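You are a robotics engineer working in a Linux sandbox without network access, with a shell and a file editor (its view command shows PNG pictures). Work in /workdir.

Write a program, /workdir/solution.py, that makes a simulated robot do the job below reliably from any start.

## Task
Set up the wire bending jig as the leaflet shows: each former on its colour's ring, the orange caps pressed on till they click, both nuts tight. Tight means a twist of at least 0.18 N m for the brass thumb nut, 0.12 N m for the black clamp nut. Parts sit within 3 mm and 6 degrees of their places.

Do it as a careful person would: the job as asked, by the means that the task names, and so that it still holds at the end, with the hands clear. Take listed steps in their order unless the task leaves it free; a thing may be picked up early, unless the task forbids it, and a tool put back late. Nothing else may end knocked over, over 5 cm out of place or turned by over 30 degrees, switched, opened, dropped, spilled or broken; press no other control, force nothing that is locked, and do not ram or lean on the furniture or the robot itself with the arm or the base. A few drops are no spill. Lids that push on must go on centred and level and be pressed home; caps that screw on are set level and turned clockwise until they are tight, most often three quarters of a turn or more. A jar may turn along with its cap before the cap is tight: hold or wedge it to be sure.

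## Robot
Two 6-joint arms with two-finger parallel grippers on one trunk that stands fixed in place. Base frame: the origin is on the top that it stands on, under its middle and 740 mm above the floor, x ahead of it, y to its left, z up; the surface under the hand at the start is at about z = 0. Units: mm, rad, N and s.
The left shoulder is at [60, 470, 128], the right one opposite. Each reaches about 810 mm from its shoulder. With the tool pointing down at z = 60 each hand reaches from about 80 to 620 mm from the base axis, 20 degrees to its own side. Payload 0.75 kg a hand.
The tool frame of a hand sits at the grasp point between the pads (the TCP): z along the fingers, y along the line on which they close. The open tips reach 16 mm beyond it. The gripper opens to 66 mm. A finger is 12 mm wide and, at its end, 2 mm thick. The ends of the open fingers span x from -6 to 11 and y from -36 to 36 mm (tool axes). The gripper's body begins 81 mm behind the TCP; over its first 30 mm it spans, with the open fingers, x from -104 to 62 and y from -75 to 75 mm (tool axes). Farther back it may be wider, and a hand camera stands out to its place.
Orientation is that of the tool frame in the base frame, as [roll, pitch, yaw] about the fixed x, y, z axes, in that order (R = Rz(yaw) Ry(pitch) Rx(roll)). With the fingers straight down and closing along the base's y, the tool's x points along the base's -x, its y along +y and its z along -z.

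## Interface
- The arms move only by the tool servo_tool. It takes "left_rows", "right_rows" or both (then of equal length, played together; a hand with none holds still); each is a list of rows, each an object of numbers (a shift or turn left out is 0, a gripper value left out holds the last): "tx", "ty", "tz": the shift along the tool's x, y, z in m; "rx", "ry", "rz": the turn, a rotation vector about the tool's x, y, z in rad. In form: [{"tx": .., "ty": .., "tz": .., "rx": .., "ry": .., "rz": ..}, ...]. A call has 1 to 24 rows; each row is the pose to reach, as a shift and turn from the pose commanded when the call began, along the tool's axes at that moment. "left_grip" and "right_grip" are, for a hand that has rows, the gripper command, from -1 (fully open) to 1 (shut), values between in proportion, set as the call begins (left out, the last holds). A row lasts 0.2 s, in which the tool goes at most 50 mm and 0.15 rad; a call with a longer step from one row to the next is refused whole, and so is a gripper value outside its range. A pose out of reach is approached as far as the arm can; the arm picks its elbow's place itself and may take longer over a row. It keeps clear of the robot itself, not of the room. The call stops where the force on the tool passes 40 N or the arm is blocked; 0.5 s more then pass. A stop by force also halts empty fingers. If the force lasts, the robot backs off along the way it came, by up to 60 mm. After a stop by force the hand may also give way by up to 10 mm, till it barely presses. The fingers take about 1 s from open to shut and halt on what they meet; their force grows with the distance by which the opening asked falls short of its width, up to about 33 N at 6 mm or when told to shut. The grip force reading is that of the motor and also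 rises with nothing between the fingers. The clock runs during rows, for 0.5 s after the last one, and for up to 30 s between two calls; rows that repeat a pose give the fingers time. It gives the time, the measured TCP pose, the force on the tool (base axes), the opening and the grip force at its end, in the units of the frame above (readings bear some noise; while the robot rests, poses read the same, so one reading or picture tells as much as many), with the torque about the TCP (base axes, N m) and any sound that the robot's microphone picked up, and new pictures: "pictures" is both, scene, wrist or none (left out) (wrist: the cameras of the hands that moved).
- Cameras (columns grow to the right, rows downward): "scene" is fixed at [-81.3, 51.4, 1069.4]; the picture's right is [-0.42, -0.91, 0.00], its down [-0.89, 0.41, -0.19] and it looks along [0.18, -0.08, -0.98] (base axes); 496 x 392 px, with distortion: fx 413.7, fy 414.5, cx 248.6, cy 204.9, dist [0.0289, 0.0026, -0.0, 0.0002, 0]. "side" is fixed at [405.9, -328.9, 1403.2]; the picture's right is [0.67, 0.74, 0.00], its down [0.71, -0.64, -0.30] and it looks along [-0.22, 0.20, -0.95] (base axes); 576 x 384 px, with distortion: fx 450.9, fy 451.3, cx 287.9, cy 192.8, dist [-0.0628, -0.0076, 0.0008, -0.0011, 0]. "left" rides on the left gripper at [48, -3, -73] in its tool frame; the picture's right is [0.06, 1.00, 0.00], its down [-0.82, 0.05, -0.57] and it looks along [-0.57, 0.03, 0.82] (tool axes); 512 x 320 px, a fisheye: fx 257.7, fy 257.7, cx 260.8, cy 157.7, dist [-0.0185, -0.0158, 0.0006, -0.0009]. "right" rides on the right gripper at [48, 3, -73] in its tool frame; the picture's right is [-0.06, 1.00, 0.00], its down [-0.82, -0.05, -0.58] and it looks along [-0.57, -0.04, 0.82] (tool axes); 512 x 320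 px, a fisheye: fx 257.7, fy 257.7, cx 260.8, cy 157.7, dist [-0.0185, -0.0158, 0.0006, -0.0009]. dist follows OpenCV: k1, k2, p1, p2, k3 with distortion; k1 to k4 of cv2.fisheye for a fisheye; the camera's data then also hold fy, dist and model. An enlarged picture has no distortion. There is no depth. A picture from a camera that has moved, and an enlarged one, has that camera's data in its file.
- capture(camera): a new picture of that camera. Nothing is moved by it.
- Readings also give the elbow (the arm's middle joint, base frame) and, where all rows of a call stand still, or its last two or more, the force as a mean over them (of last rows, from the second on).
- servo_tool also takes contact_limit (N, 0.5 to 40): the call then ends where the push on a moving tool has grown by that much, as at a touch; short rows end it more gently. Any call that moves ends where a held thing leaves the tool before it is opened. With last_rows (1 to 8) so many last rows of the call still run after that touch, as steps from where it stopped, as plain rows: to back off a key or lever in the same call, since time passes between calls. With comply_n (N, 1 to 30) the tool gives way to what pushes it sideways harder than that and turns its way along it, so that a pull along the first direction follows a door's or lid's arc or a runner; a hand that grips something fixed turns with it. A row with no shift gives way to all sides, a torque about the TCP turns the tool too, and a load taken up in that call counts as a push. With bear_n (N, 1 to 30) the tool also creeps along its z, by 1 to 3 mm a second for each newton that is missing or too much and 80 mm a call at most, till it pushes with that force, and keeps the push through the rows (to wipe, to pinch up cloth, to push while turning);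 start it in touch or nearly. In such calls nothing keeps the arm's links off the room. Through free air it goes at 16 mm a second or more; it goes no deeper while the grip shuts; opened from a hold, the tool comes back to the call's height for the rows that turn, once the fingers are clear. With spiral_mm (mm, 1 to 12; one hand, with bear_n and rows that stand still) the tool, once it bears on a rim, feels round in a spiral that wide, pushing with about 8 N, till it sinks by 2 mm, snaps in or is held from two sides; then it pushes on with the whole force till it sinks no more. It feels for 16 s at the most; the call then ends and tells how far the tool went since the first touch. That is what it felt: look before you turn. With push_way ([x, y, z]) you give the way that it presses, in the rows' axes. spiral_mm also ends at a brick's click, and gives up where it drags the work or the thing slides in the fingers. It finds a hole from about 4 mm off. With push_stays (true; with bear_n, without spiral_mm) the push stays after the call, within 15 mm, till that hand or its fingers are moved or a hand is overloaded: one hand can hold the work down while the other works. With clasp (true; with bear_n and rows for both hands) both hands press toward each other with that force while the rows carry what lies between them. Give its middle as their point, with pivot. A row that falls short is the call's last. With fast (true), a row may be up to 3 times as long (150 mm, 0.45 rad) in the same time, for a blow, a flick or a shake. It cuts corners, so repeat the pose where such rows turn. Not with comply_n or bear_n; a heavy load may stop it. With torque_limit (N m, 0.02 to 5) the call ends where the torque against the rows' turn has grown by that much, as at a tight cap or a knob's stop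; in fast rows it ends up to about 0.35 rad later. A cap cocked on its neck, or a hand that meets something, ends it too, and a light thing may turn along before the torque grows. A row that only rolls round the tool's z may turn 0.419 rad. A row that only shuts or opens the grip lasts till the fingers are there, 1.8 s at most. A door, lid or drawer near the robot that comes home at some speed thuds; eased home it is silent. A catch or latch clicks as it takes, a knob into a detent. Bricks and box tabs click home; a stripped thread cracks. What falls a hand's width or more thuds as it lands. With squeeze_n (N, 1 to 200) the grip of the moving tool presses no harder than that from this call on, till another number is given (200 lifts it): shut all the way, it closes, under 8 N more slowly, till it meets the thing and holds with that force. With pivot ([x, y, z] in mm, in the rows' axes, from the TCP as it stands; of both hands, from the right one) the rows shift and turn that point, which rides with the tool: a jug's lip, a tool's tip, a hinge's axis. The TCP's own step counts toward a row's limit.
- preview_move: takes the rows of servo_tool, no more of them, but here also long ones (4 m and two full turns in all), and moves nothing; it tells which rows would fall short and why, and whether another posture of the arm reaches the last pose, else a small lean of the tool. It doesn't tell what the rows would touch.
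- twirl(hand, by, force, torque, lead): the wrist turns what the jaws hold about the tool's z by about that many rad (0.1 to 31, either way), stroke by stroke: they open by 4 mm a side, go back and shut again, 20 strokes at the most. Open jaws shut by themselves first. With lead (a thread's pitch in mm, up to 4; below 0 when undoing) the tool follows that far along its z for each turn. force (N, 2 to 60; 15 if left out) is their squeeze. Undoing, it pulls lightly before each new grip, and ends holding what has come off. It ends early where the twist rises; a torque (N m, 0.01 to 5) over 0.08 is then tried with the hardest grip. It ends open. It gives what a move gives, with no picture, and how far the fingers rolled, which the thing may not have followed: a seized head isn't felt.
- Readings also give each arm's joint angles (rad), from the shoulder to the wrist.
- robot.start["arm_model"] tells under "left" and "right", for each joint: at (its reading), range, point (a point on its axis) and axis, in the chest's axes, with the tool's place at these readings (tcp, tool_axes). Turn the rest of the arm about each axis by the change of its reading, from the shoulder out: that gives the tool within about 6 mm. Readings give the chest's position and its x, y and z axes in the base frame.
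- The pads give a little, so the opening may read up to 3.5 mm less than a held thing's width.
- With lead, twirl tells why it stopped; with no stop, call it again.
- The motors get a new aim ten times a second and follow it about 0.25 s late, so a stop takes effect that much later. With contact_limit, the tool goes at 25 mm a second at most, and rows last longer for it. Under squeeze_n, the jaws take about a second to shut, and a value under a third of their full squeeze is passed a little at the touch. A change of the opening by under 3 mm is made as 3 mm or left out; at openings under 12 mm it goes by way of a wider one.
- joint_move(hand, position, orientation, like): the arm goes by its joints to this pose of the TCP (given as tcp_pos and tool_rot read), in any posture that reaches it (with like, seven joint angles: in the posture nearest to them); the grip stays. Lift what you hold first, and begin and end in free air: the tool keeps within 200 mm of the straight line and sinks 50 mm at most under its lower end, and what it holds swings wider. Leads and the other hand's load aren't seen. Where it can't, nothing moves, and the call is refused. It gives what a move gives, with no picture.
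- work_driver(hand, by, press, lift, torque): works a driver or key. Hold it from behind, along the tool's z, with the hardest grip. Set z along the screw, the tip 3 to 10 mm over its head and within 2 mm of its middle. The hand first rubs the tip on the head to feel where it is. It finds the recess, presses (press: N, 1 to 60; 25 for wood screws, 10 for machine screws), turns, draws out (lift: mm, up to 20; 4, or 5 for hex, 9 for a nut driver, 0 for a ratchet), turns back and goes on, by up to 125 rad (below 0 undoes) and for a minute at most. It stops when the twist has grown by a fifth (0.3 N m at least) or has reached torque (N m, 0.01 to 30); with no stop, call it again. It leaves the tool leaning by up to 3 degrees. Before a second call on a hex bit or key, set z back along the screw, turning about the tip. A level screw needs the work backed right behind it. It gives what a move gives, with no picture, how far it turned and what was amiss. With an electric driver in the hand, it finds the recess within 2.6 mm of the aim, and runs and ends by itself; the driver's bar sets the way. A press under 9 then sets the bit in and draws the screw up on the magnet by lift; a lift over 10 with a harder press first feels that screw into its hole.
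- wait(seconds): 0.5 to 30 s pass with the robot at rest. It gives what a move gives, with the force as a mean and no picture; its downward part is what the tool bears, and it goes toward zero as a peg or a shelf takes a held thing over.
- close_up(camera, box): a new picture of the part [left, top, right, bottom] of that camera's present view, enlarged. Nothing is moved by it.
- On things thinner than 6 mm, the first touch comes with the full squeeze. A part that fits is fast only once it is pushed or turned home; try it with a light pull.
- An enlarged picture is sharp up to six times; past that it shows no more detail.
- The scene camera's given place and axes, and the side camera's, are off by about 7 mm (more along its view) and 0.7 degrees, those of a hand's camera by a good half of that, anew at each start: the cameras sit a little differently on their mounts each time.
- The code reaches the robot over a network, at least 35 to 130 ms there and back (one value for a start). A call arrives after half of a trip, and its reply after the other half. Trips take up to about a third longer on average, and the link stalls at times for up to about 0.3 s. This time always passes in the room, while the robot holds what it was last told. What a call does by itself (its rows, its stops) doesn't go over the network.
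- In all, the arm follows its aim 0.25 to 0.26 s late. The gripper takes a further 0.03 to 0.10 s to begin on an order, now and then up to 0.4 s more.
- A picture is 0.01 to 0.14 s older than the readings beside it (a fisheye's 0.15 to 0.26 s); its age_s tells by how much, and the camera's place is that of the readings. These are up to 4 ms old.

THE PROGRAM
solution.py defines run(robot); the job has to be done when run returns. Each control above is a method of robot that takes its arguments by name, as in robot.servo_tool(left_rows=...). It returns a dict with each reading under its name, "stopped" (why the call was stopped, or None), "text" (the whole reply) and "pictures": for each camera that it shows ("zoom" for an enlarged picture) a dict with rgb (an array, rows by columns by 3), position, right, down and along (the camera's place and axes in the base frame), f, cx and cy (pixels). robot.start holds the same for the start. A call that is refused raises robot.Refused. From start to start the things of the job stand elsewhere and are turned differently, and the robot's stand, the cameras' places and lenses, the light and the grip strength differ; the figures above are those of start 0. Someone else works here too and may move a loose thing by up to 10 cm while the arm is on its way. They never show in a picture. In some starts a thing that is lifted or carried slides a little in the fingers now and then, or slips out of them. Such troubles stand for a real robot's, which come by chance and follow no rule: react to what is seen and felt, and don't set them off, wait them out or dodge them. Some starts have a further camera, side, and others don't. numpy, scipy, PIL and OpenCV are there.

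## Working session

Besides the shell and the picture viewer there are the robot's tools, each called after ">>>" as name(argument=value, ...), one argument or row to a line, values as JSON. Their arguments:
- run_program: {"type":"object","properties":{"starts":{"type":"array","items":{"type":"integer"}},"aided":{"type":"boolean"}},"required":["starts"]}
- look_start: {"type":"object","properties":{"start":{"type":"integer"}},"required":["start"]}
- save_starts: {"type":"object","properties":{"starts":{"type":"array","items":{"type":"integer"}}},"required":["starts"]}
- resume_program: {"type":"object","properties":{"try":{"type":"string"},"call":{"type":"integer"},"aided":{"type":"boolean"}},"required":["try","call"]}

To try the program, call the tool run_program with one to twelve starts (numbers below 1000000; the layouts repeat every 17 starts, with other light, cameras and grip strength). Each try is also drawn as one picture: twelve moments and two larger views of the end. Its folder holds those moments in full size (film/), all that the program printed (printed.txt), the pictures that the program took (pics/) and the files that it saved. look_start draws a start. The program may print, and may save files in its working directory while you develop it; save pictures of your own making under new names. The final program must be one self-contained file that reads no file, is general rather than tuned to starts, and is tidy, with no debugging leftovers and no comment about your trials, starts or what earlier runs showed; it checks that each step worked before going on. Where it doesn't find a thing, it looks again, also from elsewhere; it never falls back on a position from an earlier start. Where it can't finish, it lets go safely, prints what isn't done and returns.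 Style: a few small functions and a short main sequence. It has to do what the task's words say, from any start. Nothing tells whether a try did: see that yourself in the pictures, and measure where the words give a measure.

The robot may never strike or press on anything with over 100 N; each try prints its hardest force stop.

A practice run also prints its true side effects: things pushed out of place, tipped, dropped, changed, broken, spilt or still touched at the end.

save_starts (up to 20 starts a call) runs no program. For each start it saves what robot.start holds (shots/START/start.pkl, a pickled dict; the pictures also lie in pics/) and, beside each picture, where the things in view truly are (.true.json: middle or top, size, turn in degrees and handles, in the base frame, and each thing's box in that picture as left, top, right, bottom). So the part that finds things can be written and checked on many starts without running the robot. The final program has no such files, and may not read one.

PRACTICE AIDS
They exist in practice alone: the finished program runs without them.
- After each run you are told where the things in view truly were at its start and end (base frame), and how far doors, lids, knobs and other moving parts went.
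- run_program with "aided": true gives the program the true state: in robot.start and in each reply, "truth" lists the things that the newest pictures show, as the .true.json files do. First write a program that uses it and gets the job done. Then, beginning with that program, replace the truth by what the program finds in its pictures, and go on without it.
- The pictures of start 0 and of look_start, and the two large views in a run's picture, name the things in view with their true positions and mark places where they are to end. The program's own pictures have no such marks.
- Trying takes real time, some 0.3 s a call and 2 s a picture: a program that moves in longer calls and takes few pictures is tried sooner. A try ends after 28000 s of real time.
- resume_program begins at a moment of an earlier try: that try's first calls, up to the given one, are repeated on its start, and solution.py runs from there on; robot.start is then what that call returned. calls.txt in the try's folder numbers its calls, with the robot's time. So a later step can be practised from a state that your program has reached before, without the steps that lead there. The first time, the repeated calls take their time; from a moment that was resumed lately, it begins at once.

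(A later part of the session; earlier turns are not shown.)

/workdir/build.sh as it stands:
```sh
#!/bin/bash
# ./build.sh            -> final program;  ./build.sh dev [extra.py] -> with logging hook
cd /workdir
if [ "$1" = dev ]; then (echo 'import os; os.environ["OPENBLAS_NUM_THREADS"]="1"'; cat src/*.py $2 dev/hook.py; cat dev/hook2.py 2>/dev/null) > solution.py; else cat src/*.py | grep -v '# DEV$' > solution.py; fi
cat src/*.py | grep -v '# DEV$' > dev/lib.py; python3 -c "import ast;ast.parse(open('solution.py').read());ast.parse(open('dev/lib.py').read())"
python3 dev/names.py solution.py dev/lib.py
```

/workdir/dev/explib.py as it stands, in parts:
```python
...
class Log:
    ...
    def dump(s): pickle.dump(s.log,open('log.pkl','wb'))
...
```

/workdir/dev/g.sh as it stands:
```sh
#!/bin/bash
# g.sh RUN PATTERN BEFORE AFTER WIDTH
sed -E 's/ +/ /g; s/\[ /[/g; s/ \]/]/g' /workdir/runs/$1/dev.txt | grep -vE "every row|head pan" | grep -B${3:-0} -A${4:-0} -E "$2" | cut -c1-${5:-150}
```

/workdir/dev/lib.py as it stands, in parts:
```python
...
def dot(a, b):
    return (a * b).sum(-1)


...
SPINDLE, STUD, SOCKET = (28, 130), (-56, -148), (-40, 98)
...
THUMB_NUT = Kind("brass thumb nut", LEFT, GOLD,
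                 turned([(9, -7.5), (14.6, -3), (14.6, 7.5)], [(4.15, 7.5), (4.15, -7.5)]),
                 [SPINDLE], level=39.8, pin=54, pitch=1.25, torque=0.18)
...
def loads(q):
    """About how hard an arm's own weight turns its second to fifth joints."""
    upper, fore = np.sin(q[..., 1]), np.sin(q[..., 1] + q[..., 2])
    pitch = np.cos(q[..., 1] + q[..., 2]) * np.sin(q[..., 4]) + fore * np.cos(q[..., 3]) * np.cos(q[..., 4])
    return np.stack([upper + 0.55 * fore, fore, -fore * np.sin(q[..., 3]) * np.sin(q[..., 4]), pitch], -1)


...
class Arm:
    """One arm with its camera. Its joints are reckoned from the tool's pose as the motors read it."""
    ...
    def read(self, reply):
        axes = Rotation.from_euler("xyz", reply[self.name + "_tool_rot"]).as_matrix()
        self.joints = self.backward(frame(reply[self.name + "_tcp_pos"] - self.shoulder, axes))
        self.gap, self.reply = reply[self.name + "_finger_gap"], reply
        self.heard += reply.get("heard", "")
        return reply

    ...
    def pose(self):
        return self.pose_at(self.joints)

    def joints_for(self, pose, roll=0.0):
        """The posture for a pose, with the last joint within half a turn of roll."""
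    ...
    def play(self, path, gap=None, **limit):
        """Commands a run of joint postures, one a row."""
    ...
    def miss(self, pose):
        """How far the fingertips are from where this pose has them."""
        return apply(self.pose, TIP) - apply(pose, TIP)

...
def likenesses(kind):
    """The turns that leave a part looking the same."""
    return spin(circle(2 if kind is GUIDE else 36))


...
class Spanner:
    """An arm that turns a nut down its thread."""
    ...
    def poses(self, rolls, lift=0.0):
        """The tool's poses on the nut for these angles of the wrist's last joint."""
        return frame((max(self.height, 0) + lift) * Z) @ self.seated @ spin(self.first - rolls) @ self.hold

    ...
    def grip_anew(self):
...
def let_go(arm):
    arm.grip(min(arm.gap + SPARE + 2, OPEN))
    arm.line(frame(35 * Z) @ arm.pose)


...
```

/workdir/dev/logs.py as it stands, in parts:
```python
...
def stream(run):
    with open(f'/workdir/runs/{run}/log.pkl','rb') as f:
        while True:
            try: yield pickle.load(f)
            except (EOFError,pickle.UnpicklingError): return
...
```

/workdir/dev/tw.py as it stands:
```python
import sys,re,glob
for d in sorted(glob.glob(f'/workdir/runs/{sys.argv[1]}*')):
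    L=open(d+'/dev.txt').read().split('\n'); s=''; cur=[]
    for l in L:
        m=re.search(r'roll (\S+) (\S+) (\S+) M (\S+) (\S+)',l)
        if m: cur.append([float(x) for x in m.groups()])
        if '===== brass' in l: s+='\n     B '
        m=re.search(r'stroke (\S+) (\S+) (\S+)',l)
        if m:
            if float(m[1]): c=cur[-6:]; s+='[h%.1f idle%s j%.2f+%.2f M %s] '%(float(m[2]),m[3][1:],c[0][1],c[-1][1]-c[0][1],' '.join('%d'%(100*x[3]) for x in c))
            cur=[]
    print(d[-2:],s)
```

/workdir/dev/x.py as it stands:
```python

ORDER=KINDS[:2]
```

>>> run_program(
  starts=[103,105,106,107,109,113,114,115,116,117,118,121],
  aided=true,
)

```text
start 103: the program ran to its end; ended at 1783 s after 837 calls; force stops 0; side effects: none; picture: runs/027_start103/film.png
truly, at the start (base frame, mm): wire jig plate middle [230.0, -55.0, 35.0], turned -90.0 degrees; gold wire spool middle [318.0, 313.0, 25.0], turned -90.0 degrees; brown brake disc middle [320.0, 247.0, 15.0], turned -90.0 degrees; steel roller middle [263.0, 376.0, 7.0], turned 81.0 degrees; steel roller middle [170.0, 321.0, 12.0], turned 4.0 degrees; steel roller middle [262.0, 195.0, 17.0], turned -90.0 degrees; red former middle [360.0, -303.0, 17.0], turned -91.0 degrees; yellow former middle [315.0, -366.0, 20.0], turned -87.0 degrees; green former middle [336.0, -468.0, 16.0], turned -144.0 degrees; blue former middle [247.0, -297.0, 20.0], turned -87.0 degrees; purple former middle [379.0, -429.0, 10.0], turned -176.0 degrees; slotted wire guide middle [237.0, -485.0, 16.0], turned -16.0 degrees; brass thumb nut middle [320.0, 187.0, 18.0], turned -90.0 degrees; orange axle cap middle [331.0, 372.0, 8.0], turned 53.0 degrees; orange axle cap middle [376.0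, 202.0, 9.0], turned -85.0 degrees; orange axle cap middle [219.0, 333.0, 18.0], turned -51.0 degrees
truly, at the end (base frame, mm): wire jig plate middle [230.0, -55.0, 35.0], turned -90.0 degrees; gold wire spool middle [257.0, 75.0, 31.0], turned -13.0 degrees; brown brake disc middle [258.0, 75.0, 51.0], turned -81.0 degrees; steel roller middle [254.0, 4.0, 23.0], turned 10.0 degrees; steel roller middle [254.0, -47.0, 23.0], turned 109.0 degrees; steel roller middle [214.0, -21.0, 23.0], turned -76.0 degrees; red former middle [266.0, -117.0, 26.0], turned 130.0 degrees; yellow former middle [192.0, -137.0, 26.0], turned -43.0 degrees; green former middle [275.0, -181.0, 26.0], turned -112.0 degrees; blue former middle [228.0, -201.0, 26.0], turned -73.0 degrees; purple former middle [184.0, -82.0, 26.0], turned -103.0 degrees; slotted wire guide middle [190.0, 43.0, 32.0], turned -90.0 degrees; brass thumb nut middle [258.0, 75.0, 63.0], turned 118.0 degrees; orange axle cap middle [254.0, -47.0, 38.0], turned -25.0 degrees; orange axle cap middle [254.0, 3.0, 38.0], turned 142.0 degrees; orange axle cap middle [214.0, -21.0, 38.0], turned 156.0 degrees
Trying the gold wire spool again: the left arm was stopped in row 7 (left hand): the held thing left the tool; the commanded pose is now the measured one.
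The jig is set up.
real 2120 cpu 125 pics 166

start 105: the program ran to its end; ended at 1667 s after 781 calls; force stops 0; side effects: none; picture: runs/027_start105/film.png
truly, at the start (base frame, mm): wire jig plate middle [280.0, -105.0, 35.0], turned -90.0 degrees; gold wire spool middle [368.0, 263.0, 25.0], turned -90.0 degrees; brown brake disc middle [224.0, 315.0, 11.0], turned -130.0 degrees; steel roller middle [293.0, 326.0, 7.0], turned -62.0 degrees; steel roller middle [387.0, 325.0, 7.0], turned 65.0 degrees; steel roller middle [312.0, 145.0, 17.0], turned -90.0 degrees; red former middle [370.0, -353.0, 20.0], turned -90.0 degrees; yellow former middle [245.0, -537.0, 10.0], turned 108.0 degrees; green former middle [341.0, -527.0, 16.0], turned 10.0 degrees; blue former middle [429.0, -329.0, 10.0], turned -107.0 degrees; purple former middle [357.0, -439.0, 20.0], turned 59.0 degrees; slotted wire guide middle [260.0, -380.0, 26.0], turned 0.0 degrees; brass thumb nut middle [431.0, 259.0, 8.0], turned 177.0 degrees; orange axle cap middle [260.0, 265.0, 18.0], turned -90.0 degrees; orange axle cap middle [407.0, 208.0, 18.0], turned -129.0 degrees; orange axle cap middle [431.0, 149.0, 8.0], turned 175.0 degrees
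truly, at the end (base frame, mm): wire jig plate middle [280.0, -105.0, 35.0], turned -90.0 degrees; gold wire spool middle [308.0, 25.0, 31.0], turned 23.0 degrees; brown brake disc middle [309.0, 25.0, 51.0], turned -14.0 degrees; steel roller middle [304.0, -97.0, 23.0], turned 117.0 degrees; steel roller middle [264.0, -71.0, 23.0], turned -99.0 degrees; steel roller middle [304.0, -47.0, 23.0], turned -14.0 degrees; red former middle [316.0, -167.0, 26.0], turned -64.0 degrees; yellow former middle [242.0, -187.0, 26.0], turned 107.0 degrees; green former middle [326.0, -231.0, 26.0], turned 20.0 degrees; blue former middle [278.0, -251.0, 26.0], turned -41.0 degrees; purple former middle [234.0, -133.0, 26.0], turned 105.0 degrees; slotted wire guide middle [240.0, -6.0, 32.0], turned -90.0 degrees; brass thumb nut middle [308.0, 25.0, 63.0], turned 170.0 degrees; orange axle cap middle [264.0, -71.0, 38.0], turned 61.0 degrees; orange axle cap middle [304.0, -97.0, 38.0], turned -65.0 degrees; orange axle cap middle [304.0, -47.0, 38.0], turned -143.0 degrees
Trying the steel roller again: the left arm was stopped in row 6 (left hand): the held thing left the tool; the commanded pose is now the measured one.
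The jig is set up.
real 1995 cpu 87 pics 156

start 106: the program ran to its end; ended at 1810 s after 860 calls; force stops 0; side effects: none; picture: runs/027_start106/film.png
truly, at the start (base frame, mm): wire jig plate middle [280.0, -5.0, 35.0], turned -90.0 degrees; gold wire spool middle [398.0, 422.0, 21.0], turned 74.0 degrees; brown brake disc middle [370.0, 297.0, 15.0], turned -90.0 degrees; steel roller middle [214.0, 411.0, 7.0], turned -97.0 degrees; steel roller middle [313.0, 381.0, 17.0], turned 91.0 degrees; steel roller middle [312.0, 245.0, 17.0], turned -90.0 degrees; red former middle [428.0, -284.0, 16.0], turned -5.0 degrees; yellow former middle [372.0, -323.0, 20.0], turned -90.0 degrees; green former middle [418.0, -392.0, 17.0], turned 127.0 degrees; blue former middle [308.0, -250.0, 20.0], turned -90.0 degrees; purple former middle [367.0, -431.0, 10.0], turned 114.0 degrees; slotted wire guide middle [372.0, -180.0, 7.0], turned 82.0 degrees; brass thumb nut middle [370.0, 237.0, 18.0], turned -90.0 degrees; orange axle cap middle [217.0, 371.0, 8.0], turned -113.0 degrees; orange axle cap middle [260.0, 305.0, 18.0], turned -90.0 degrees; orange axle cap middle [434.0, 304.0, 8.0], turned -67.0 degrees
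truly, at the end (base frame, mm): wire jig plate middle [280.0, -5.0, 35.0], turned -90.0 degrees; gold wire spool middle [308.0, 124.0, 31.0], turned 9.0 degrees; brown brake disc middle [308.0, 125.0, 51.0], turned -99.0 degrees; steel roller middle [304.0, 3.0, 23.0], turned -11.0 degrees; steel roller middle [264.0, 28.0, 23.0], turned -107.0 degrees; steel roller middle [304.0, 53.0, 23.0], turned 118.0 degrees; red former middle [316.0, -68.0, 26.0], turned -22.0 degrees; yellow former middle [242.0, -88.0, 26.0], turned -75.0 degrees; green former middle [326.0, -131.0, 26.0], turned 96.0 degrees; blue former middle [277.0, -152.0, 26.0], turned -44.0 degrees; purple former middle [234.0, -33.0, 26.0], turned -164.0 degrees; slotted wire guide middle [239.0, 92.0, 32.0], turned 90.0 degrees; brass thumb nut middle [308.0, 125.0, 63.0], turned -137.0 degrees; orange axle cap middle [264.0, 29.0, 38.0], turned 94.0 degrees; orange axle cap middle [304.0, 53.0, 38.0], turned 135.0 degrees; orange axle cap middle [304.0, 3.0, 38.0], turned 152.0 degrees
Trying the slotted wire guide again: the fingers did not get round it.
The jig is set up.
real 2355 cpu 198 pics 181

start 107: the program ran to its end; ended at 1695 s after 805 calls; force stops 0; side effects: none; picture: runs/027_start107/film.png
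truly, at the start (base frame, mm): wire jig plate middle [230.0, -5.0, 35.0], turned -90.0 degrees; gold wire spool middle [373.0, 393.0, 22.0], turned 89.0 degrees; brown brake disc middle [320.0, 297.0, 15.0], turned -90.0 degrees; steel roller middle [207.0, 415.0, 13.0], turned 89.0 degrees; steel roller middle [262.0, 305.0, 17.0], turned -90.0 degrees; steel roller middle [265.0, 400.0, 17.0], turned 90.0 degrees; red former middle [372.0, -235.0, 17.0], turned -116.0 degrees; yellow former middle [322.0, -323.0, 20.0], turned -90.0 degrees; green former middle [373.0, -437.0, 10.0], turned 21.0 degrees; blue former middle [258.0, -250.0, 20.0], turned -90.0 degrees; purple former middle [383.0, -359.0, 9.0], turned 95.0 degrees; slotted wire guide middle [370.0, -308.0, 16.0], turned 6.0 degrees; brass thumb nut middle [381.0, 243.0, 8.0], turned -169.0 degrees; orange axle cap middle [210.0, 365.0, 18.0], turned -90.0 degrees; orange axle cap middle [320.0, 188.0, 9.0], turned -4.0 degrees; orange axle cap middle [210.0, 245.0, 18.0], turned -90.0 degrees
truly, at the end (base frame, mm): wire jig plate middle [230.0, -5.0, 35.0], turned -90.0 degrees; gold wire spool middle [258.0, 126.0, 31.0], turned -27.0 degrees; brown brake disc middle [258.0, 125.0, 51.0], turned -116.0 degrees; steel roller middle [254.0, 54.0, 23.0], turned 172.0 degrees; steel roller middle [214.0, 30.0, 23.0], turned -27.0 degrees; steel roller middle [254.0, 3.0, 23.0], turned 169.0 degrees; red former middle [266.0, -67.0, 26.0], turned 75.0 degrees; yellow former middle [192.0, -87.0, 26.0], turned -65.0 degrees; green former middle [276.0, -131.0, 26.0], turned 51.0 degrees; blue former middle [228.0, -150.0, 26.0], turned -69.0 degrees; purple former middle [184.0, -33.0, 26.0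], turned 116.0 degrees; slotted wire guide middle [190.0, 93.0, 32.0], turned -90.0 degrees; brass thumb nut middle [258.0, 125.0, 63.0], turned 83.0 degrees; orange axle cap middle [254.0, 53.0, 38.0], turned -87.0 degrees; orange axle cap middle [254.0, 3.0, 38.0], turned 56.0 degrees; orange axle cap middle [214.0, 29.0, 38.0], turned -5.0 degrees
The jig is set up.
real 2115 cpu 117 pics 162

start 109: the program ran to its end; ended at 1674 s after 801 calls; force stops 0; side effects: none; picture: runs/027_start109/film.png
truly, at the start (base frame, mm): wire jig plate middle [230.0, -105.0, 35.0], turned -90.0 degrees; gold wire spool middle [318.0, 263.0, 25.0], turned -90.0 degrees; brown brake disc middle [378.0, 191.0, 5.0], turned 8.0 degrees; steel roller middle [252.0, 303.0, 17.0], turned -141.0 degrees; steel roller middle [375.0, 283.0, 7.0], turned 117.0 degrees; steel roller middle [262.0, 145.0, 17.0], turned -90.0 degrees; red former middle [366.0, -328.0, 18.0], turned 159.0 degrees; yellow former middle [377.0, -420.0, 15.0], turned 129.0 degrees; green former middle [371.0, -480.0, 16.0], turned 75.0 degrees; blue former middle [258.0, -350.0, 20.0], turned -90.0 degrees; purple former middle [317.0, -490.0, 20.0], turned -1.0 degrees; slotted wire guide middle [210.0, -380.0, 26.0], turned 0.0 degrees; brass thumb nut middle [367.0, 131.0, 14.0], turned -25.0 degrees; orange axle cap middle [209.0, 294.0, 18.0], turned -44.0 degrees; orange axle cap middle [166.0, 320.0, 8.0], turned 31.0 degrees; orange axle cap middle [210.0, 145.0, 18.0], turned -90.0 degrees
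truly, at the end (base frame, mm): wire jig plate middle [230.0, -105.0, 35.0], turned -90.0 degrees; gold wire spool middle [258.0, 26.0, 31.0], turned 126.0 degrees; brown brake disc middle [258.0, 26.0, 51.0], turned -145.0 degrees; steel roller middle [214.0, -71.0, 23.0], turned 60.0 degrees; steel roller middle [254.0, -46.0, 23.0], turned -66.0 degrees; steel roller middle [254.0, -97.0, 23.0], turned 1.0 degrees; red former middle [266.0, -167.0, 26.0], turned -169.0 degrees; yellow former middle [192.0, -187.0, 26.0], turned 158.0 degrees; green former middle [276.0, -231.0, 26.0], turned 131.0 degrees; blue former middle [228.0, -251.0, 26.0], turned -56.0 degrees; purple former middle [184.0, -133.0, 26.0], turned 59.0 degrees; slotted wire guide middle [190.0, -7.0, 32.0], turned -90.0 degrees; brass thumb nut middle [258.0, 25.0, 63.0], turned 26.0 degrees; orange axle cap middle [214.0, -71.0, 38.0], turned 175.0 degrees; orange axle cap middle [254.0, -97.0, 38.0], turned -130.0 degrees; orange axle cap middle [254.0, -47.0, 38.0], turned 125.0 degrees
Trying the red former again: the right arm was stopped in row 7 (right hand): the held thing left the tool; the commanded pose is now the measured one.
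The jig is set up.
real 2039 cpu 100 pics 167

start 113: the program ran to its end; ended at 2090 s after 962 calls; force stops 1, the hardest at 40 N; side effects: none; picture: runs/027_start113/film.png
truly, at the start (base frame, mm): wire jig plate middle [230.0, -5.0, 35.0], turned -90.0 degrees; gold wire spool middle [265.0, 396.0, 25.0], turned -13.0 degrees; brown brake disc middle [320.0, 297.0, 15.0], turned -90.0 degrees; steel roller middle [378.0, 390.0, 7.0], turned -81.0 degrees; steel roller middle [370.0, 251.0, 12.0], turned 62.0 degrees; steel roller middle [349.0, 192.0, 7.0], turned -146.0 degrees; red former middle [320.0, -253.0, 20.0], turned -90.0 degrees; yellow former middle [270.0, -436.0, 10.0], turned -70.0 degrees; green former middle [378.0, -396.0, 10.0], turned -122.0 degrees; blue former middle [373.0, -291.0, 10.0], turned 28.0 degrees; purple former middle [345.0, -197.0, 10.0], turned 32.0 degrees; slotted wire guide middle [181.0, -447.0, 7.0], turned 0.0 degrees; brass thumb nut middle [371.0, 303.0, 10.0], turned -14.0 degrees; orange axle cap middle [210.0, 365.0, 18.0], turned -90.0 degrees; orange axle cap middle [164.0, 402.0, 9.0], turned -101.0 degrees; orange axle cap middle [210.0, 245.0, 18.0], turned -90.0 degrees
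truly, at the end (base frame, mm): wire jig plate middle [230.0, -5.0, 35.0], turned -90.0 degrees; gold wire spool middle [258.0, 124.0, 31.0], turned -66.0 degrees; brown brake disc middle [258.0, 125.0, 51.0], turned -111.0 degrees; steel roller middle [254.0, 3.0, 23.0], turned -52.0 degrees; steel roller middle [254.0, 53.0, 23.0], turned -69.0 degrees; steel roller middle [214.0, 29.0, 23.0], turned -64.0 degrees; red former middle [266.0, -67.0, 26.0], turned -139.0 degrees; yellow former middle [192.0, -87.0, 26.0], turned -91.0 degrees; green former middle [276.0, -131.0, 26.0], turned -56.0 degrees; blue former middle [228.0, -151.0, 26.0], turned -83.0 degrees; purple former middle [184.0, -33.0, 26.0], turned -39.0 degrees; slotted wire guide middle [190.0, 93.0, 32.0], turned -90.0 degrees; brass thumb nut middle [258.0, 125.0, 63.0], turned 45.0 degrees; orange axle cap middle [214.0, 29.0, 38.0], turned -13.0 degrees; orange axle cap middle [254.0, 53.0, 38.0], turned 133.0 degrees; orange axle cap middle [254.0, 3.0, 38.0], turned 19.0 degrees
Trying the slotted wire guide again: the left arm was stopped in row 8 (left hand): the force on the tool passed its limit at 40 N (the readings are from after the stop); the commanded pose is now the measured one.
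The jig is set up.
real 2819 cpu 249 pics 197

start 114: the program ran to its end; ended at 1709 s after 845 calls; force stops 0; side effects: none; picture: runs/027_start114/film.png
truly, at the start (base frame, mm): wire jig plate middle [330.0, -5.0, 35.0], turned -90.0 degrees; gold wire spool middle [470.0, 397.0, 23.0], turned -36.0 degrees; brown brake disc middle [420.0, 297.0, 15.0], turned -90.0 degrees; steel roller middle [397.0, 398.0, 17.0], turned -143.0 degrees; steel roller middle [421.0, 220.0, 17.0], turned 9.0 degrees; steel roller middle [362.0, 245.0, 17.0], turned -90.0 degrees; red former middle [259.0, -430.0, 10.0], turned 137.0 degrees; yellow former middle [361.0, -434.0, 10.0], turned 108.0 degrees; green former middle [412.0, -271.0, 20.0], turned 0.0 degrees; blue former middle [358.0, -250.0, 20.0], turned -90.0 degrees; purple former middle [470.0, -261.0, 10.0], turned -37.0 degrees; slotted wire guide middle [310.0, -280.0, 26.0], turned 0.0 degrees; brass thumb nut middle [471.0, 195.0, 8.0], turned -152.0 degrees; orange axle cap middle [311.0, 429.0, 8.0], turned 148.0 degrees; orange axle cap middle [478.0, 320.0, 8.0], turned 52.0 degrees; orange axle cap middle [260.0, 423.0, 8.0], turned -180.0 degrees
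truly, at the end (base frame, mm): wire jig plate middle [330.0, -5.0, 35.0], turned -90.0 degrees; gold wire spool middle [358.0, 125.0, 31.0], turned -122.0 degrees; brown brake disc middle [358.0, 125.0, 51.0], turned 31.0 degrees; steel roller middle [314.0, 29.0, 23.0], turned -60.0 degrees; steel roller middle [354.0, 3.0, 23.0], turned 159.0 degrees; steel roller middle [354.0, 53.0, 23.0], turned 40.0 degrees; red former middle [366.0, -67.0, 26.0], turned 49.0 degrees; yellow former middle [292.0, -87.0, 26.0], turned 9.0 degrees; green former middle [376.0, -131.0, 26.0], turned -76.0 degrees; blue former middle [328.0, -151.0, 26.0], turned -38.0 degrees; purple former middle [284.0, -32.0, 26.0], turned 84.0 degrees; slotted wire guide middle [289.0, 93.0, 32.0], turned -90.0 degrees; brass thumb nut middle [358.0, 125.0, 63.0], turned -103.0 degrees; orange axle cap middle [354.0, 53.0, 38.0], turned 106.0 degrees; orange axle cap middle [314.0, 29.0, 38.0], turned 92.0 degrees; orange axle cap middle [354.0, 3.0, 38.0], turned -73.0 degrees
Trying the brass thumb nut again: it did not get tight.
The jig is set up.
real 2187 cpu 114 pics 172

start 115: the program ran to its end; ended at 1684 s after 819 calls; force stops 0; side effects: none; picture: runs/027_start115/film.png
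truly, at the start (base frame, mm): wire jig plate middle [280.0, -105.0, 35.0], turned -90.0 degrees; gold wire spool middle [426.0, 309.0, 21.0], turned 158.0 degrees; brown brake disc middle [418.0, 195.0, 12.0], turned 163.0 degrees; steel roller middle [333.0, 289.0, 17.0], turned -24.0 degrees; steel roller middle [390.0, 248.0, 17.0], turned -166.0 degrees; steel roller middle [312.0, 145.0, 17.0], turned -90.0 degrees; red former middle [430.0, -298.0, 10.0], turned 138.0 degrees; yellow former middle [366.0, -460.0, 20.0], turned -178.0 degrees; green former middle [421.0, -486.0, 16.0], turned -75.0 degrees; blue former middle [423.0, -426.0, 15.0], turned -100.0 degrees; purple former middle [359.0, -410.0, 20.0], turned 179.0 degrees; slotted wire guide middle [305.0, -533.0, 16.0], turned 122.0 degrees; brass thumb nut middle [269.0, 327.0, 8.0], turned 89.0 degrees; orange axle cap middle [212.0, 300.0, 8.0], turned -108.0 degrees; orange axle cap middle [375.0, 123.0, 18.0], turned -84.0 degrees; orange axle cap middle [435.0, 116.0, 8.0], turned -63.0 degrees
truly, at the end (base frame, mm): wire jig plate middle [280.0, -105.0, 35.0], turned -90.0 degrees; gold wire spool middle [308.0, 25.0, 31.0], turned 178.0 degrees; brown brake disc middle [308.0, 26.0, 51.0], turned 19.0 degrees; steel roller middle [304.0, -97.0, 23.0], turned 45.0 degrees; steel roller middle [264.0, -71.0, 23.0], turned 55.0 degrees; steel roller middle [304.0, -47.0, 23.0], turned 118.0 degrees; red former middle [316.0, -167.0, 26.0], turned 150.0 degrees; yellow former middle [242.0, -187.0, 26.0], turned -127.0 degrees; green former middle [325.0, -231.0, 26.0], turned 23.0 degrees; blue former middle [278.0, -251.0, 26.0], turned -47.0 degrees; purple former middle [233.0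, -133.0, 26.0], turned -138.0 degrees; slotted wire guide middle [240.0, -7.0, 32.0], turned 90.0 degrees; brass thumb nut middle [308.0, 25.0, 63.0], turned 19.0 degrees; orange axle cap middle [264.0, -71.0, 38.0], turned 53.0 degrees; orange axle cap middle [304.0, -47.0, 38.0], turned 94.0 degrees; orange axle cap middle [304.0, -97.0, 38.0], turned -86.0 degrees
Trying the steel roller again: the left arm was stopped in row 5 (left hand): the held thing left the tool; the commanded pose is now the measured one.
The jig is set up.
real 2024 cpu 116 pics 166

start 116: the program ran to its end; ended at 1661 s after 806 calls; force stops 0; side effects: none; picture: runs/027_start116/film.png
truly, at the start (base frame, mm): wire jig plate middle [230.0, -5.0, 35.0], turned -90.0 degrees; gold wire spool middle [326.0, 398.0, 25.0], turned 61.0 degrees; brown brake disc middle [350.0, 290.0, 15.0], turned 153.0 degrees; steel roller middle [264.0, 375.0, 17.0], turned 99.0 degrees; steel roller middle [371.0, 211.0, 12.0], turned -49.0 degrees; steel roller middle [262.0, 245.0, 17.0], turned -90.0 degrees; red former middle [346.0, -228.0, 20.0], turned 32.0 degrees; yellow former middle [349.0, -317.0, 20.0], turned -81.0 degrees; green former middle [371.0, -417.0, 16.0], turned 80.0 degrees; blue former middle [320.0, -370.0, 20.0], turned -108.0 degrees; purple former middle [260.0, -310.0, 20.0], turned -90.0 degrees; slotted wire guide middle [210.0, -280.0, 26.0], turned 0.0 degrees; brass thumb nut middle [320.0, 237.0, 18.0], turned -90.0 degrees; orange axle cap middle [210.0, 365.0, 18.0], turned -90.0 degrees; orange axle cap middle [203.0, 425.0, 8.0], turned 51.0 degrees; orange axle cap middle [210.0, 245.0, 18.0], turned -90.0 degrees
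truly, at the end (base frame, mm): wire jig plate middle [230.0, -5.0, 35.0], turned -90.0 degrees; gold wire spool middle [258.0, 125.0, 31.0], turned 5.0 degrees; brown brake disc middle [258.0, 126.0, 51.0], turned 123.0 degrees; steel roller middle [254.0, 3.0, 23.0], turned -175.0 degrees; steel roller middle [253.0, 53.0, 23.0], turned -27.0 degrees; steel roller middle [214.0, 29.0, 23.0], turned -1.0 degrees; red former middle [266.0, -67.0, 26.0], turned -6.0 degrees; yellow former middle [192.0, -87.0, 26.0], turned -40.0 degrees; green former middle [276.0, -131.0, 26.0], turned 124.0 degrees; blue former middle [228.0, -151.0, 26.0], turned -76.0 degrees; purple former middle [184.0, -33.0, 26.0], turned -82.0 degrees; slotted wire guide middle [190.0, 93.0, 32.0], turned 90.0 degrees; brass thumb nut middle [258.0, 125.0, 63.0], turned -110.0 degrees; orange axle cap middle [254.0, 53.0, 38.0], turned -5.0 degrees; orange axle cap middle [254.0, 3.0, 38.0], turned 156.0 degrees; orange axle cap middle [214.0, 29.0, 38.0], turned 11.0 degrees
The jig is set up.
real 2074 cpu 103 pics 164

start 117: the program ran to its end; ended at 1549 s after 745 calls; force stops 0; side effects: none; picture: runs/027_start117/film.png
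truly, at the start (base frame, mm): wire jig plate middle [330.0, -5.0, 35.0], turned -90.0 degrees; gold wire spool middle [448.0, 415.0, 23.0], turned 147.0 degrees; brown brake disc middle [432.0, 267.0, 15.0], turned 80.0 degrees; steel roller middle [350.0, 364.0, 17.0], turned -86.0 degrees; steel roller middle [263.0, 408.0, 12.0], turned -135.0 degrees; steel roller middle [359.0, 245.0, 17.0], turned -86.0 degrees; red former middle [469.0, -328.0, 17.0], turned 100.0 degrees; yellow former middle [415.0, -436.0, 10.0], turned 154.0 degrees; green former middle [479.0, -417.0, 10.0], turned 162.0 degrees; blue former middle [273.0, -432.0, 10.0], turned 94.0 degrees; purple former middle [404.0, -317.0, 20.0], turned -49.0 degrees; slotted wire guide middle [450.0, -271.0, 26.0], turned -136.0 degrees; brass thumb nut middle [469.0, 213.0, 12.0], turned -19.0 degrees; orange axle cap middle [298.0, 360.0, 18.0], turned -86.0 degrees; orange axle cap middle [307.0, 397.0, 18.0], turned 10.0 degrees; orange axle cap middle [346.0, 403.0, 18.0], turned -80.0 degrees
truly, at the end (base frame, mm): wire jig plate middle [330.0, -5.0, 35.0], turned -90.0 degrees; gold wire spool middle [358.0, 125.0, 31.0], turned 11.0 degrees; brown brake disc middle [358.0, 125.0, 51.0], turned 60.0 degrees; steel roller middle [354.0, 3.0, 23.0], turned -172.0 degrees; steel roller middle [354.0, 53.0, 23.0], turned -14.0 degrees; steel roller middle [314.0, 29.0, 23.0], turned -154.0 degrees; red former middle [366.0, -67.0, 26.0], turned 147.0 degrees; yellow former middle [292.0, -87.0, 26.0], turned -125.0 degrees; green former middle [376.0, -131.0, 26.0], turned 166.0 degrees; blue former middle [328.0, -151.0, 26.0], turned 59.0 degrees; purple former middle [285.0, -33.0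, 26.0], turned -60.0 degrees; slotted wire guide middle [290.0, 93.0, 32.0], turned -90.0 degrees; brass thumb nut middle [358.0, 125.0, 63.0], turned -177.0 degrees; orange axle cap middle [354.0, 53.0, 38.0], turned 164.0 degrees; orange axle cap middle [354.0, 3.0, 38.0], turned -88.0 degrees; orange axle cap middle [314.0, 29.0, 38.0], turned 151.0 degrees
The jig is set up.
real 1785 cpu 97 pics 157

start 118: the program ran to its end; ended at 2148 s after 946 calls; force stops 0; side effects: none; picture: runs/027_start118/film.png
truly, at the start (base frame, mm): wire jig plate middle [330.0, -5.0, 35.0], turned -90.0 degrees; gold wire spool middle [417.0, 411.0, 23.0], turned 100.0 degrees; brown brake disc middle [415.0, 293.0, 15.0], turned -87.0 degrees; steel roller middle [467.0, 231.0, 13.0], turned -87.0 degrees; steel roller middle [356.0, 298.0, 17.0], turned -87.0 degrees; steel roller middle [452.0, 184.0, 7.0], turned 53.0 degrees; red former middle [453.0, -203.0, 17.0], turned 101.0 degrees; yellow former middle [326.0, -427.0, 16.0], turned -140.0 degrees; green former middle [392.0, -423.0, 17.0], turned -91.0 degrees; blue former middle [478.0, -411.0, 10.0], turned -15.0 degrees; purple former middle [268.0, -420.0, 10.0], turned 173.0 degrees; slotted wire guide middle [310.0, -280.0, 26.0], turned 0.0 degrees; brass thumb nut middle [274.0, 377.0, 18.0], turned -22.0 degrees; orange axle cap middle [311.0, 429.0, 8.0], turned -158.0 degrees; orange axle cap middle [480.0, 281.0, 8.0], turned 83.0 degrees; orange axle cap middle [479.0, 342.0, 8.0], turned -95.0 degrees
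truly, at the end (base frame, mm): wire jig plate middle [330.0, -5.0, 35.0], turned -90.0 degrees; gold wire spool middle [358.0, 125.0, 31.0], turned -81.0 degrees; brown brake disc middle [357.0, 125.0, 51.0], turned 177.0 degrees; steel roller middle [314.0, 29.0, 23.0], turned -23.0 degrees; steel roller middle [354.0, 3.0, 23.0], turned 126.0 degrees; steel roller middle [354.0, 53.0, 23.0], turned 21.0 degrees; red former middle [366.0, -67.0, 26.0], turned -161.0 degrees; yellow former middle [292.0, -87.0, 26.0], turned 159.0 degrees; green former middle [376.0, -131.0, 26.0], turned -64.0 degrees; blue former middle [327.0, -151.0, 26.0], turned -17.0 degrees; purple former middle [284.0, -34.0, 26.0], turned 128.0 degrees; slotted wire guide middle [290.0, 93.0, 32.0], turned 90.0 degrees; brass thumb nut middle [358.0, 125.0, 63.0], turned -160.0 degrees; orange axle cap middle [354.0, 53.0, 38.0], turned -164.0 degrees; orange axle cap middle [354.0, 3.0, 38.0], turned 77.0 degrees; orange axle cap middle [314.0, 29.0, 38.0], turned 129.0 degrees
Trying the steel roller again: the left arm was stopped in row 6 (left hand): the held thing left the tool; the commanded pose is now the measured one.
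Trying the steel roller again: the left arm was stopped in row 7 (left hand): the held thing left the tool; the commanded pose is now the measured one.
Trying the red former again: it would not go down.
The jig is set up.
real 2919 cpu 205 pics 211

start 121: the program ran to its end; ended at 1634 s after 805 calls; force stops 0; side effects: none; picture: runs/027_start121/film.png
truly, at the start (base frame, mm): wire jig plate middle [330.0, -5.0, 35.0], turned -90.0 degrees; gold wire spool middle [479.0, 426.0, 15.0], turned 92.0 degrees; brown brake disc middle [275.0, 426.0, 5.0], turned -88.0 degrees; steel roller middle [321.0, 427.0, 7.0], turned 64.0 degrees; steel roller middle [424.0, 360.0, 17.0], turned -62.0 degrees; steel roller middle [456.0, 237.0, 17.0], turned -174.0 degrees; red former middle [420.0, -253.0, 20.0], turned -90.0 degrees; yellow former middle [422.0, -323.0, 20.0], turned -90.0 degrees; green former middle [448.0, -402.0, 20.0], turned -161.0 degrees; blue former middle [365.0, -411.0, 20.0], turned 1.0 degrees; purple former middle [487.0, -357.0, 9.0], turned 94.0 degrees; slotted wire guide middle [310.0, -280.0, 26.0], turned 0.0 degrees; brass thumb nut middle [481.0, 301.0, 8.0], turned 25.0 degrees; orange axle cap middle [411.0, 416.0, 8.0], turned 47.0 degrees; orange axle cap middle [417.0, 242.0, 18.0], turned 163.0 degrees; orange axle cap middle [371.0, 423.0, 8.0], turned -25.0 degrees
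truly, at the end (base frame, mm): wire jig plate middle [330.0, -5.0, 35.0], turned -90.0 degrees; gold wire spool middle [358.0, 126.0, 31.0], turned 64.0 degrees; brown brake disc middle [357.0, 126.0, 51.0], turned -157.0 degrees; steel roller middle [354.0, 3.0, 23.0], turned -162.0 degrees; steel roller middle [314.0, 29.0, 23.0], turned 27.0 degrees; steel roller middle [354.0, 53.0, 23.0], turned -173.0 degrees; red former middle [366.0, -67.0, 26.0], turned 172.0 degrees; yellow former middle [292.0, -87.0, 26.0], turned -13.0 degrees; green former middle [375.0, -131.0, 26.0], turned -55.0 degrees; blue former middle [328.0, -151.0, 26.0], turned 46.0 degrees; purple former middle [284.0, -33.0, 26.0], turned 16.0 degrees; slotted wire guide middle [289.0, 93.0, 32.0], turned 90.0 degrees; brass thumb nut middle [358.0, 125.0, 63.0], turned -137.0 degrees; orange axle cap middle [314.0, 29.0, 38.0], turned 166.0 degrees; orange axle cap middle [354.0, 53.0, 38.0], turned -55.0 degrees; orange axle cap middle [354.0, 3.0, 38.0], turned 115.0 degrees
The jig is set up.
real 1909 cpu 113 pics 164
```

```bash
cd /workdir/dev; ./g.sh 027_start113 "SETBACK" 16 3 190 | cut -c1-190; echo; ./g.sh 027_start114 "stroke" 0 0 100 | grep -v '^--' | tail -16;  ./g.sh 027_start114 "SETBACK" 22 0 130; python3 tw.py 027
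```

```text
[266 630s #63] UNSETTLED [1.47 1.42 5.67] 13.0
[266 630s #63] goal [-40. 98. 31.6] [0. 0. 1.] lean 0.02 strain 1.12 miss [1.47 1.42 17.67] elbow 0.42
[267 632s #63] sink [1.05 -0.2 12.3] [-2.1, -8.0, -3.3] 13.0
[268 634s #63] sink [1.24 1.84 6.88] [3.5, 13.2, 0.2] 13.0
[269 635s #63] sink [0.68 -0.4 5.29] [-2.8, -11.5, -2.0] 13.0
[270 637s #63] sink [0.05 0.43 4.28] [0.1, 2.0, 0.3] 13.0
[270 637s #63] SEEK [0.05 0.43 4.28]
[271 655s #63] >> servo_tool None ['the right tool went since the first touch: [-0.6, 0.3, -0.2]']
[272 656s #63] >> servo_tool stopped in row 1 (right hand): the force on the tool changed by as much as was asked; the commanded pose now lies on the row's line, as far along as the tool got
[272 656s #63] sought [-0.65 0.62 1.48]
[273 657s #63] sink [0.4 0.86 -0.48] [0.5, 2.8, 5.4] 12.9
[276 661s #64] resight 0.44 [0.19 1.21 -4.89]
[282 676s #66] part slotted wire guide [-45.59 83.54 23.2] 69 0.28 TRUE [-40. 80. 29.] 112
[285 688s #66] grasp left strain inf lean 49.16 slant 20.0 own 137.65
[286 688s #67] resight 0.19 [0.27 1.75 -0.89]
[287 690s #67] >> servo_tool stopped in row 8 (left hand): the force on the tool passed its limit at 40 N (the readings are from after the stop); the commanded pose is now the measured one [
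[289 694s #67] SETBACK the left arm was stopped in row 8 (left hand): the force on the tool passed its limit at 40 N (the readings are from after the stop); the commanded pose is now the mea
[295 707s #69] part slotted wire guide [-41.3 70.11 24.45] 90 0.43 TRUE [-42. 69. 23.] 90
[298 735s #69] grasp left strain 3.73 lean 49.67 slant 40.0 own 149.97
[299 735s #70] resight 0.26 [-0.69 1.06 -1.77]

[183 428s #46] stroke 0.0 1.58 0.12
[194 456s #46] stroke 0.15 1.32 0.12
[687 1327s #167] stroke 0.0 6.84 0.14
[698 1366s #167] stroke 0.0 5.74 0.14
[711 1410s #167] stroke 0.0 4.65 0.13
[722 1446s #167] stroke 0.0 3.55 0.12
[733 1483s #167] stroke 0.0 2.45 0.12
[744 1521s #167] stroke 0.0 1.36 0.12
[756 1562s #167] stroke 0.0 0.26 0.12
[767 1589s #167] stroke 0.18 -0.02 0.12
[779 1609s #167] stroke 0.09 -0.05 0.12
[789 1623s #167] stroke 0.15 -0.08 0.12
[798 1635s #167] stroke 0.2 -0.12 0.12
[807 1648s #167] stroke 0.2 -0.15 0.12
[829 1680s #171] stroke 0.09 -1.22 0.1
[841 1701s #171] stroke 0.22 -1.25 0.1
[785 1617s #167] roll 0.05 -2.79 -0.07 M 0.2 29.2 [-0.3 -1.19 0.56]
[786 1619s #167] roll 0.05 -2.77 -0.07 M 0.25 29.2 [-0.25 -1.28 0.54]
[787 1620s #167] roll 0.05 -2.75 -0.08 M 0.29 29.2 [-0.36 -1.09 0.65]
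[788 1622s #167] roll 0.05 -2.73 -0.08 M 0.19 29.2 [-0.28 -1.31 0.56]
[789 1623s #167] roll 0.05 -2.72 -0.08 M 0.28 29.2 [-0.3 -1.2 0.65]
[789 1623s #167] stroke 0.15 -0.08 0.12
[793 1628s #167] >> servo_tool stopped in row 3 (left hand): the torque grew by the amount asked; the commanded pose is now the me
[793 1628s #167] roll 1.9 -2.83 -0.09 M -0.16 29.0 [-0.15 -1.3 0.26]
[794 1630s #167] roll 0.05 -2.81 -0.1 M 0.36 29.0 [-0.4 -1.06 0.32]
[795 1631s #167] roll 0.05 -2.78 -0.1 M 0.32 29.2 [-0.53 -0.84 0.31]
[796 1633s #167] roll 0.05 -2.75 -0.11 M 0.22 29.2 [-0.36 -1.18 0.24]
[797 1634s #167] roll 0.05 -2.73 -0.11 M 0.27 29.2 [-0.48 -0.96 0.33]
[798 1635s #167] roll 0.05 -2.7 -0.12 M 0.19 29.2 [-0.31 -1.32 0.27]
[798 1635s #167] stroke 0.2 -0.12 0.12
[802 1641s #167] >> servo_tool stopped in row 2 (left hand): the torque grew by the amount asked; the commanded pose is now the me
[802 1641s #167] roll 1.9 -2.83 -0.12 M -0.18 28.8 [-0.16 -1.41 0.16]
[803 1642s #167] roll 0.05 -2.81 -0.13 M 0.31 28.8 [-0.18 -1.18 0.15]
[804 1644s #167] roll 0.05 -2.79 -0.13 M 0.33 29.0 [-0.3 -1.19 0.16]
[805 1645s #167] roll 0.05 -2.77 -0.13 M 0.3 29.0 [-0.34 -0.98 0.14]
[806 1646s #167] roll 0.05 -2.74 -0.14 M 0.32 29.2 [-0.27 -0.75 -0.17]
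[807 1648s #167] roll 0.05 -2.72 -0.15 M 0.27 29.2 [-0.32 -0.73 -0.2]
[807 1648s #167] stroke 0.2 -0.15 0.12
[812 1656s #167] SETBACK it did not get tight
03 [h1.7 idle.16 j-1.66+0.14 M -28 28 42 36 27 31] 
     B [h-0.4 idle.11 j0.45+0.19 M -25 23 20 17 14 17] [h-0.4 idle.11 j-2.81+0.17 M -15 35 37 43 37 32] 
05 [h1.3 idle.09 j-1.21+0.09 M -26 64 61 56 48 57] 
     B [h-0.1 idle.16 j-1.85+0.13 M -27 28 27 32 27 34] [h-0.1 idle.16 j-2.78+0.07 M -36 30 36 40 37 38] 
06 [h3.9 idle.1 j1.18+0.14 M -20 9 14 12 12 18] [h-2.0 idle.13 j1.21+0.07 M -27 32 34 35 32 32] 
     B [h0.1 idle.11 j-1.44+0.14 M -20 40 45 47 43 41] 
07 [h0.9 idle.14 j-2.10+0.10 M -27 30 34 28 28 31] 
     B [h0.2 idle.12 j0.11+0.18 M -23 18 21 23 24 26] [h0.1 idle.12 j-2.80+0.12 M -38 27 27 31 38 39] 
09 [h-1.4 idle.12 j-0.02+0.20 M -20 34 27 33 37 31] 
     B [h0.4 idle.13 j1.16+0.11 M -28 30 31 35 35 39] 
13 [h1.0 idle.14 j-1.09+0.13 M -31 12 15 20 21 24] [h0.8 idle.14 j-2.20+0.21 M -16 38 30 43 41 27] 
     B [h0.6 idle.12 j0.30+0.15 M -23 24 26 32 32 31] [h0.6 idle.12 j-2.73+0.13 M -42 33 28 38 41 39] 
14 [h1.3 idle.12 j-1.42+0.17 M -24 25 25 15 26 31] 
     B [h-0.0 idle.12 j-1.55+0.12 M -24 35 25 19 20 28] [h-0.1 idle.12 j-2.83+0.13 M -21 19 24 20 20 16] [h-0.1 idle.12 j-2.81+0.09 M -21 20 25 28 19 28] [h-0.1 idle.12 j-2.83+0.13 M -16 36 32 22 27 19] [h-0.1 idle.12 j-2.83+0.11 M -18 31 33 30 32 27] [h-1.2 idle.1 j-1.06+0.14 M -27 17 23 18 17 13] [h-1.2 idle.1 j-2.84+0.13 M -16 27 22 32 22 37] 
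15 [h1.6 idle.12 j-1.73+0.16 M -24 25 22 26 33 25] 
     B [h0.1 idle.13 j0.82+0.16 M -21 23 22 25 27 32] [h0.1 idle.13 j-2.74+0.13 M -38 38 35 37 36 40] 
16 [h-0.4 idle.13 j-0.25+0.19 M -24 22 20 19 25 22] [h-0.4 idle.13 j-2.60+0.12 M -35 27 45 50 28 43] 
     B [h-0.2 idle.15 j0.49+0.13 M -31 32 24 35 28 38] [h-0.3 idle.15 j-2.57+0.08 M -28 31 33 41 36 40] 
17 [h-0.3 idle.14 j0.33+0.08 M -36 34 27 28 27 27] 
     B [h0.1 idle.13 j0.35+0.11 M -12 26 31 35 34 37] 
18 [h0.9 idle.13 j0.13+0.15 M -33 23 34 32 31 32] 
     B [h0.4 idle.11 j0.47+0.19 M -8 17 24 28 28 40] 
21 [h0.6 idle.14 j-0.85+0.16 M -28 28 23 21 24 36] 
     B [h-0.3 idle.14 j1.21+0.11 M -27 26 31 36 40 40] 
```

```bash
cd /workdir; cd dev; ./g.sh 027_start114 "===== brass" 0 22 150 | grep -v ">>"; python3 - <<'E'
from logs import *
for run in ('027_start114','027_start106','027_start103','027_start107','027_start109'):
    L=[(n,d[2].get('left_gripper_force'),d[2].get('left_finger_gap')) for kind,n,tag,d in stream(run) if kind=='call' and 'brass' in tag and d[0]=='servo_tool' and 'torque_limit' in d[1]]
    print(run,L[:3],L[-3:])
E
```

```text
[658 1273s #161] ===== brass thumb nut
[662 1280s #163] part brass thumb nut [140.66 200.21 7.39] 0 0.48 TRUE [141. 200. 8.] 0
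[665 1286s #163] grasp left strain 0.25 lean 0.0 slant 0.0 own 318.24
[666 1286s #164] resight 0.38 [0.87 -0.3 0.04]
[669 1291s #164] gripped 28.4 29.2 [0.21 -0.26 -0.32 0.23 0.08 0.]
[670 1291s #165] hold 0.22 [-0.33 0.45 -0.03]
[673 1297s #166] hold 0.17 [-0.01 0.03 -0.15]
[673 1297s #166] rival -0.02
[674 1297s #167] plate 1.14 [0.64 -0.46 -0.03 -0.15 -0.35 -0.15]
[681 1309s #167] goal [28. 130. 62.9] [0. 0. 1.] lean 0.01 strain 0.26 miss [-1.04 0.63 17.69] elbow 1.26
[682 1311s #167] sink [-0.67 -0.15 4.32] [-0.6, 0.2, -0.5] 28.4
[683 1312s #167] sink [-0.24 -0.19 0.09] [1.0, -1.1, 0.6] 28.4
[684 1318s #167] roll 1.9 0.76 7.22 M 0.17 28.4 [0.51 -0.27 0.14]
[685 1319s #167] eased -0.09
[686 1326s #167] roll 1.9 2.64 6.84 M 0.14 28.4 [-0.01 -0.88 0.01]
[687 1327s #167] eased -0.1
[687 1327s #167] stroke 0.0 6.84 0.14
[693 1349s #167] roll 1.9 -0.96 6.46 M 0.11 29.2 [0.11 0.19 -0.15]
[694 1350s #167] eased -0.15
[695 1357s #167] roll 1.9 0.92 6.09 M 0.18 29.2 [0.41 -0.68 -0.39]
[696 1358s #167] eased -0.16
[697 1365s #167] roll 1.74 2.64 5.74 M 0.13 29.2 [-0.42 -0.88 -0.2]
[698 1366s #167] eased -0.16
027_start114 [(684, 21.6, 28.4), (686, 21.0, 28.4), (693, 21.6, 29.2)] [(802, 20.8, 28.8), (824, 20.9, 29.2), (836, 20.9, 28.8)]
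027_start106 [(764, 32.9, 28.8), (766, 32.8, 28.8), (776, 33.0, 28.4)] [(841, 33.2, 28.8), (843, 32.9, 28.8), (851, 33.2, 28.4)]
027_start103 [(719, 29.9, 28.9), (726, 30.2, 28.9), (728, 29.8, 28.9)] [(816, 29.3, 28.9), (818, 29.3, 28.9), (828, 29.7, 28.6)]
027_start107 [(698, 23.8, 28.4), (700, 24.3, 28.4), (708, 24.0, 29.2)] [(783, 24.0, 29.0), (785, 23.8, 28.3), (796, 24.1, 28.4)]
027_start109 [(713, 22.3, 29.0), (721, 21.8, 28.8), (723, 22.2, 28.3)] [(787, 21.9, 28.5), (789, 21.8, 28.5), (791, 22.4, 28.5)]
```

```bash
cd /workdir/dev; python3 - <<'E'
from logs import *
import glob
G={}
for r in sorted(glob.glob('/workdir/runs/02[0-47]_*')+glob.glob('/workdir/runs/01[5-9]_*')):
    run=r.split('/')[-1]
    for kind,n,tag,d in stream(run):
        if kind=='call' and d[0]=='servo_tool' and 'torque_limit' in d[1]:
            G[int(run.split('start')[1])]=max(d[2].get('left_gripper_force',0),d[2].get('right_gripper_force',0)); break
print(sorted((v,k) for k,v in G.items()))
out={}
for kind,n,tag,d in stream('027_start114'):
    if kind=='bench': out['bench']=d
    if kind=='play' and n==798: out['play']=d
    if kind=='held': out['held']=d
pickle.dump(out,open('/workdir/dev/xnut.pkl','wb')); print(out['held'][2].round(2))
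E
cat > xnut.py <<'E'

def setup(robot):
    import pickle
    o=pickle.loads(__import__('base64').b64decode(BLOB)); arms=[]
    for x in o['bench']['arms']:
        a=Arm.__new__(Arm); a.__dict__=x; a.robot=robot; arms.append(a)
    arm=arms[0]; arm.read(robot.start); arm.aim=o['play'][3][-1]
    seated=THUMB_NUT.seated(SPINDLE); hold=inv(o['held'][2])
    seats=seated@likenesses(THUMB_NUT); now=arm.pose@inv(hold); seated=seats[dot(seats[:,:3,0],now[:3,0]).argmax()]
    sp=Spanner(arm,THUMB_NUT,seated,hold); sp.height=0
    return arm,sp
def run(robot):
    arm,sp=setup(robot)
    for step,lift in ((.11,-2),(.04,-2),(.3,-2),(.11,0)):
      for limit in (.15,.2,.25,.3,.36):
        sp.grip_anew(); j=arm.joints[5]; m0=arm.reply['left_moment'][2]
        rolls=j+np.minimum(np.arange(1,.45/step+4)*step,.45)
        arm.play(arm.joints_for(sp.poses(rolls,lift)),torque_limit=limit)
        print(step,lift,limit,(arm.reply['stopped'] or 'NO')[:17],'dj %.2f'%(arm.joints[5]-j),'M',m0,arm.reply['left_moment'][2],arm.miss(sp.poses(arm.joints[5])).round(1),arm.gap)
        if not arm.reply['stopped']: break
    let_go(arm)
E
python3 -c "
import base64; open('/workdir/dev/xblob.py','w').write('\nBLOB='+repr(base64.b64encode(open('/workdir/dev/xnut.pkl','rb').read()).decode())+'\n')"; cat xblob.py xnut.py > x.py; cd ..; ./build.sh dev dev/x.py
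```

```text
[(20.7, 42), (21.2, 114), (21.7, 109), (21.8, 13), (21.8, 54), (22.0, 4), (22.9, 14), (24.0, 107), (25.6, 116), (25.9, 113), (26.1, 18), (26.2, 40), (26.4, 115), (26.7, 28), (27.4, 38), (28.3, 48), (28.3, 117), (28.8, 118), (29.0, 47), (29.5, 103), (30.0, 5), (30.0, 45), (30.1, 57), (31.5, 12), (31.6, 43), (31.9, 7), (31.9, 44), (32.1, 46), (32.3, 11), (32.5, 2), (32.8, 8), (32.8, 9), (32.8, 106), (32.8, 121), (32.9, 41), (32.9, 50), (32.9, 105), (33.0, 10), (33.0, 35), (33.0, 36), (33.0, 51), (33.1, 34), (33.1, 39), (33.2, 37), (33.4, 49)]
[[-1.   -0.    0.    0.32]
 [-0.    1.    0.    0.11]
 [-0.    0.   -1.   14.  ]
 [ 0.    0.    0.    1.  ]]
```

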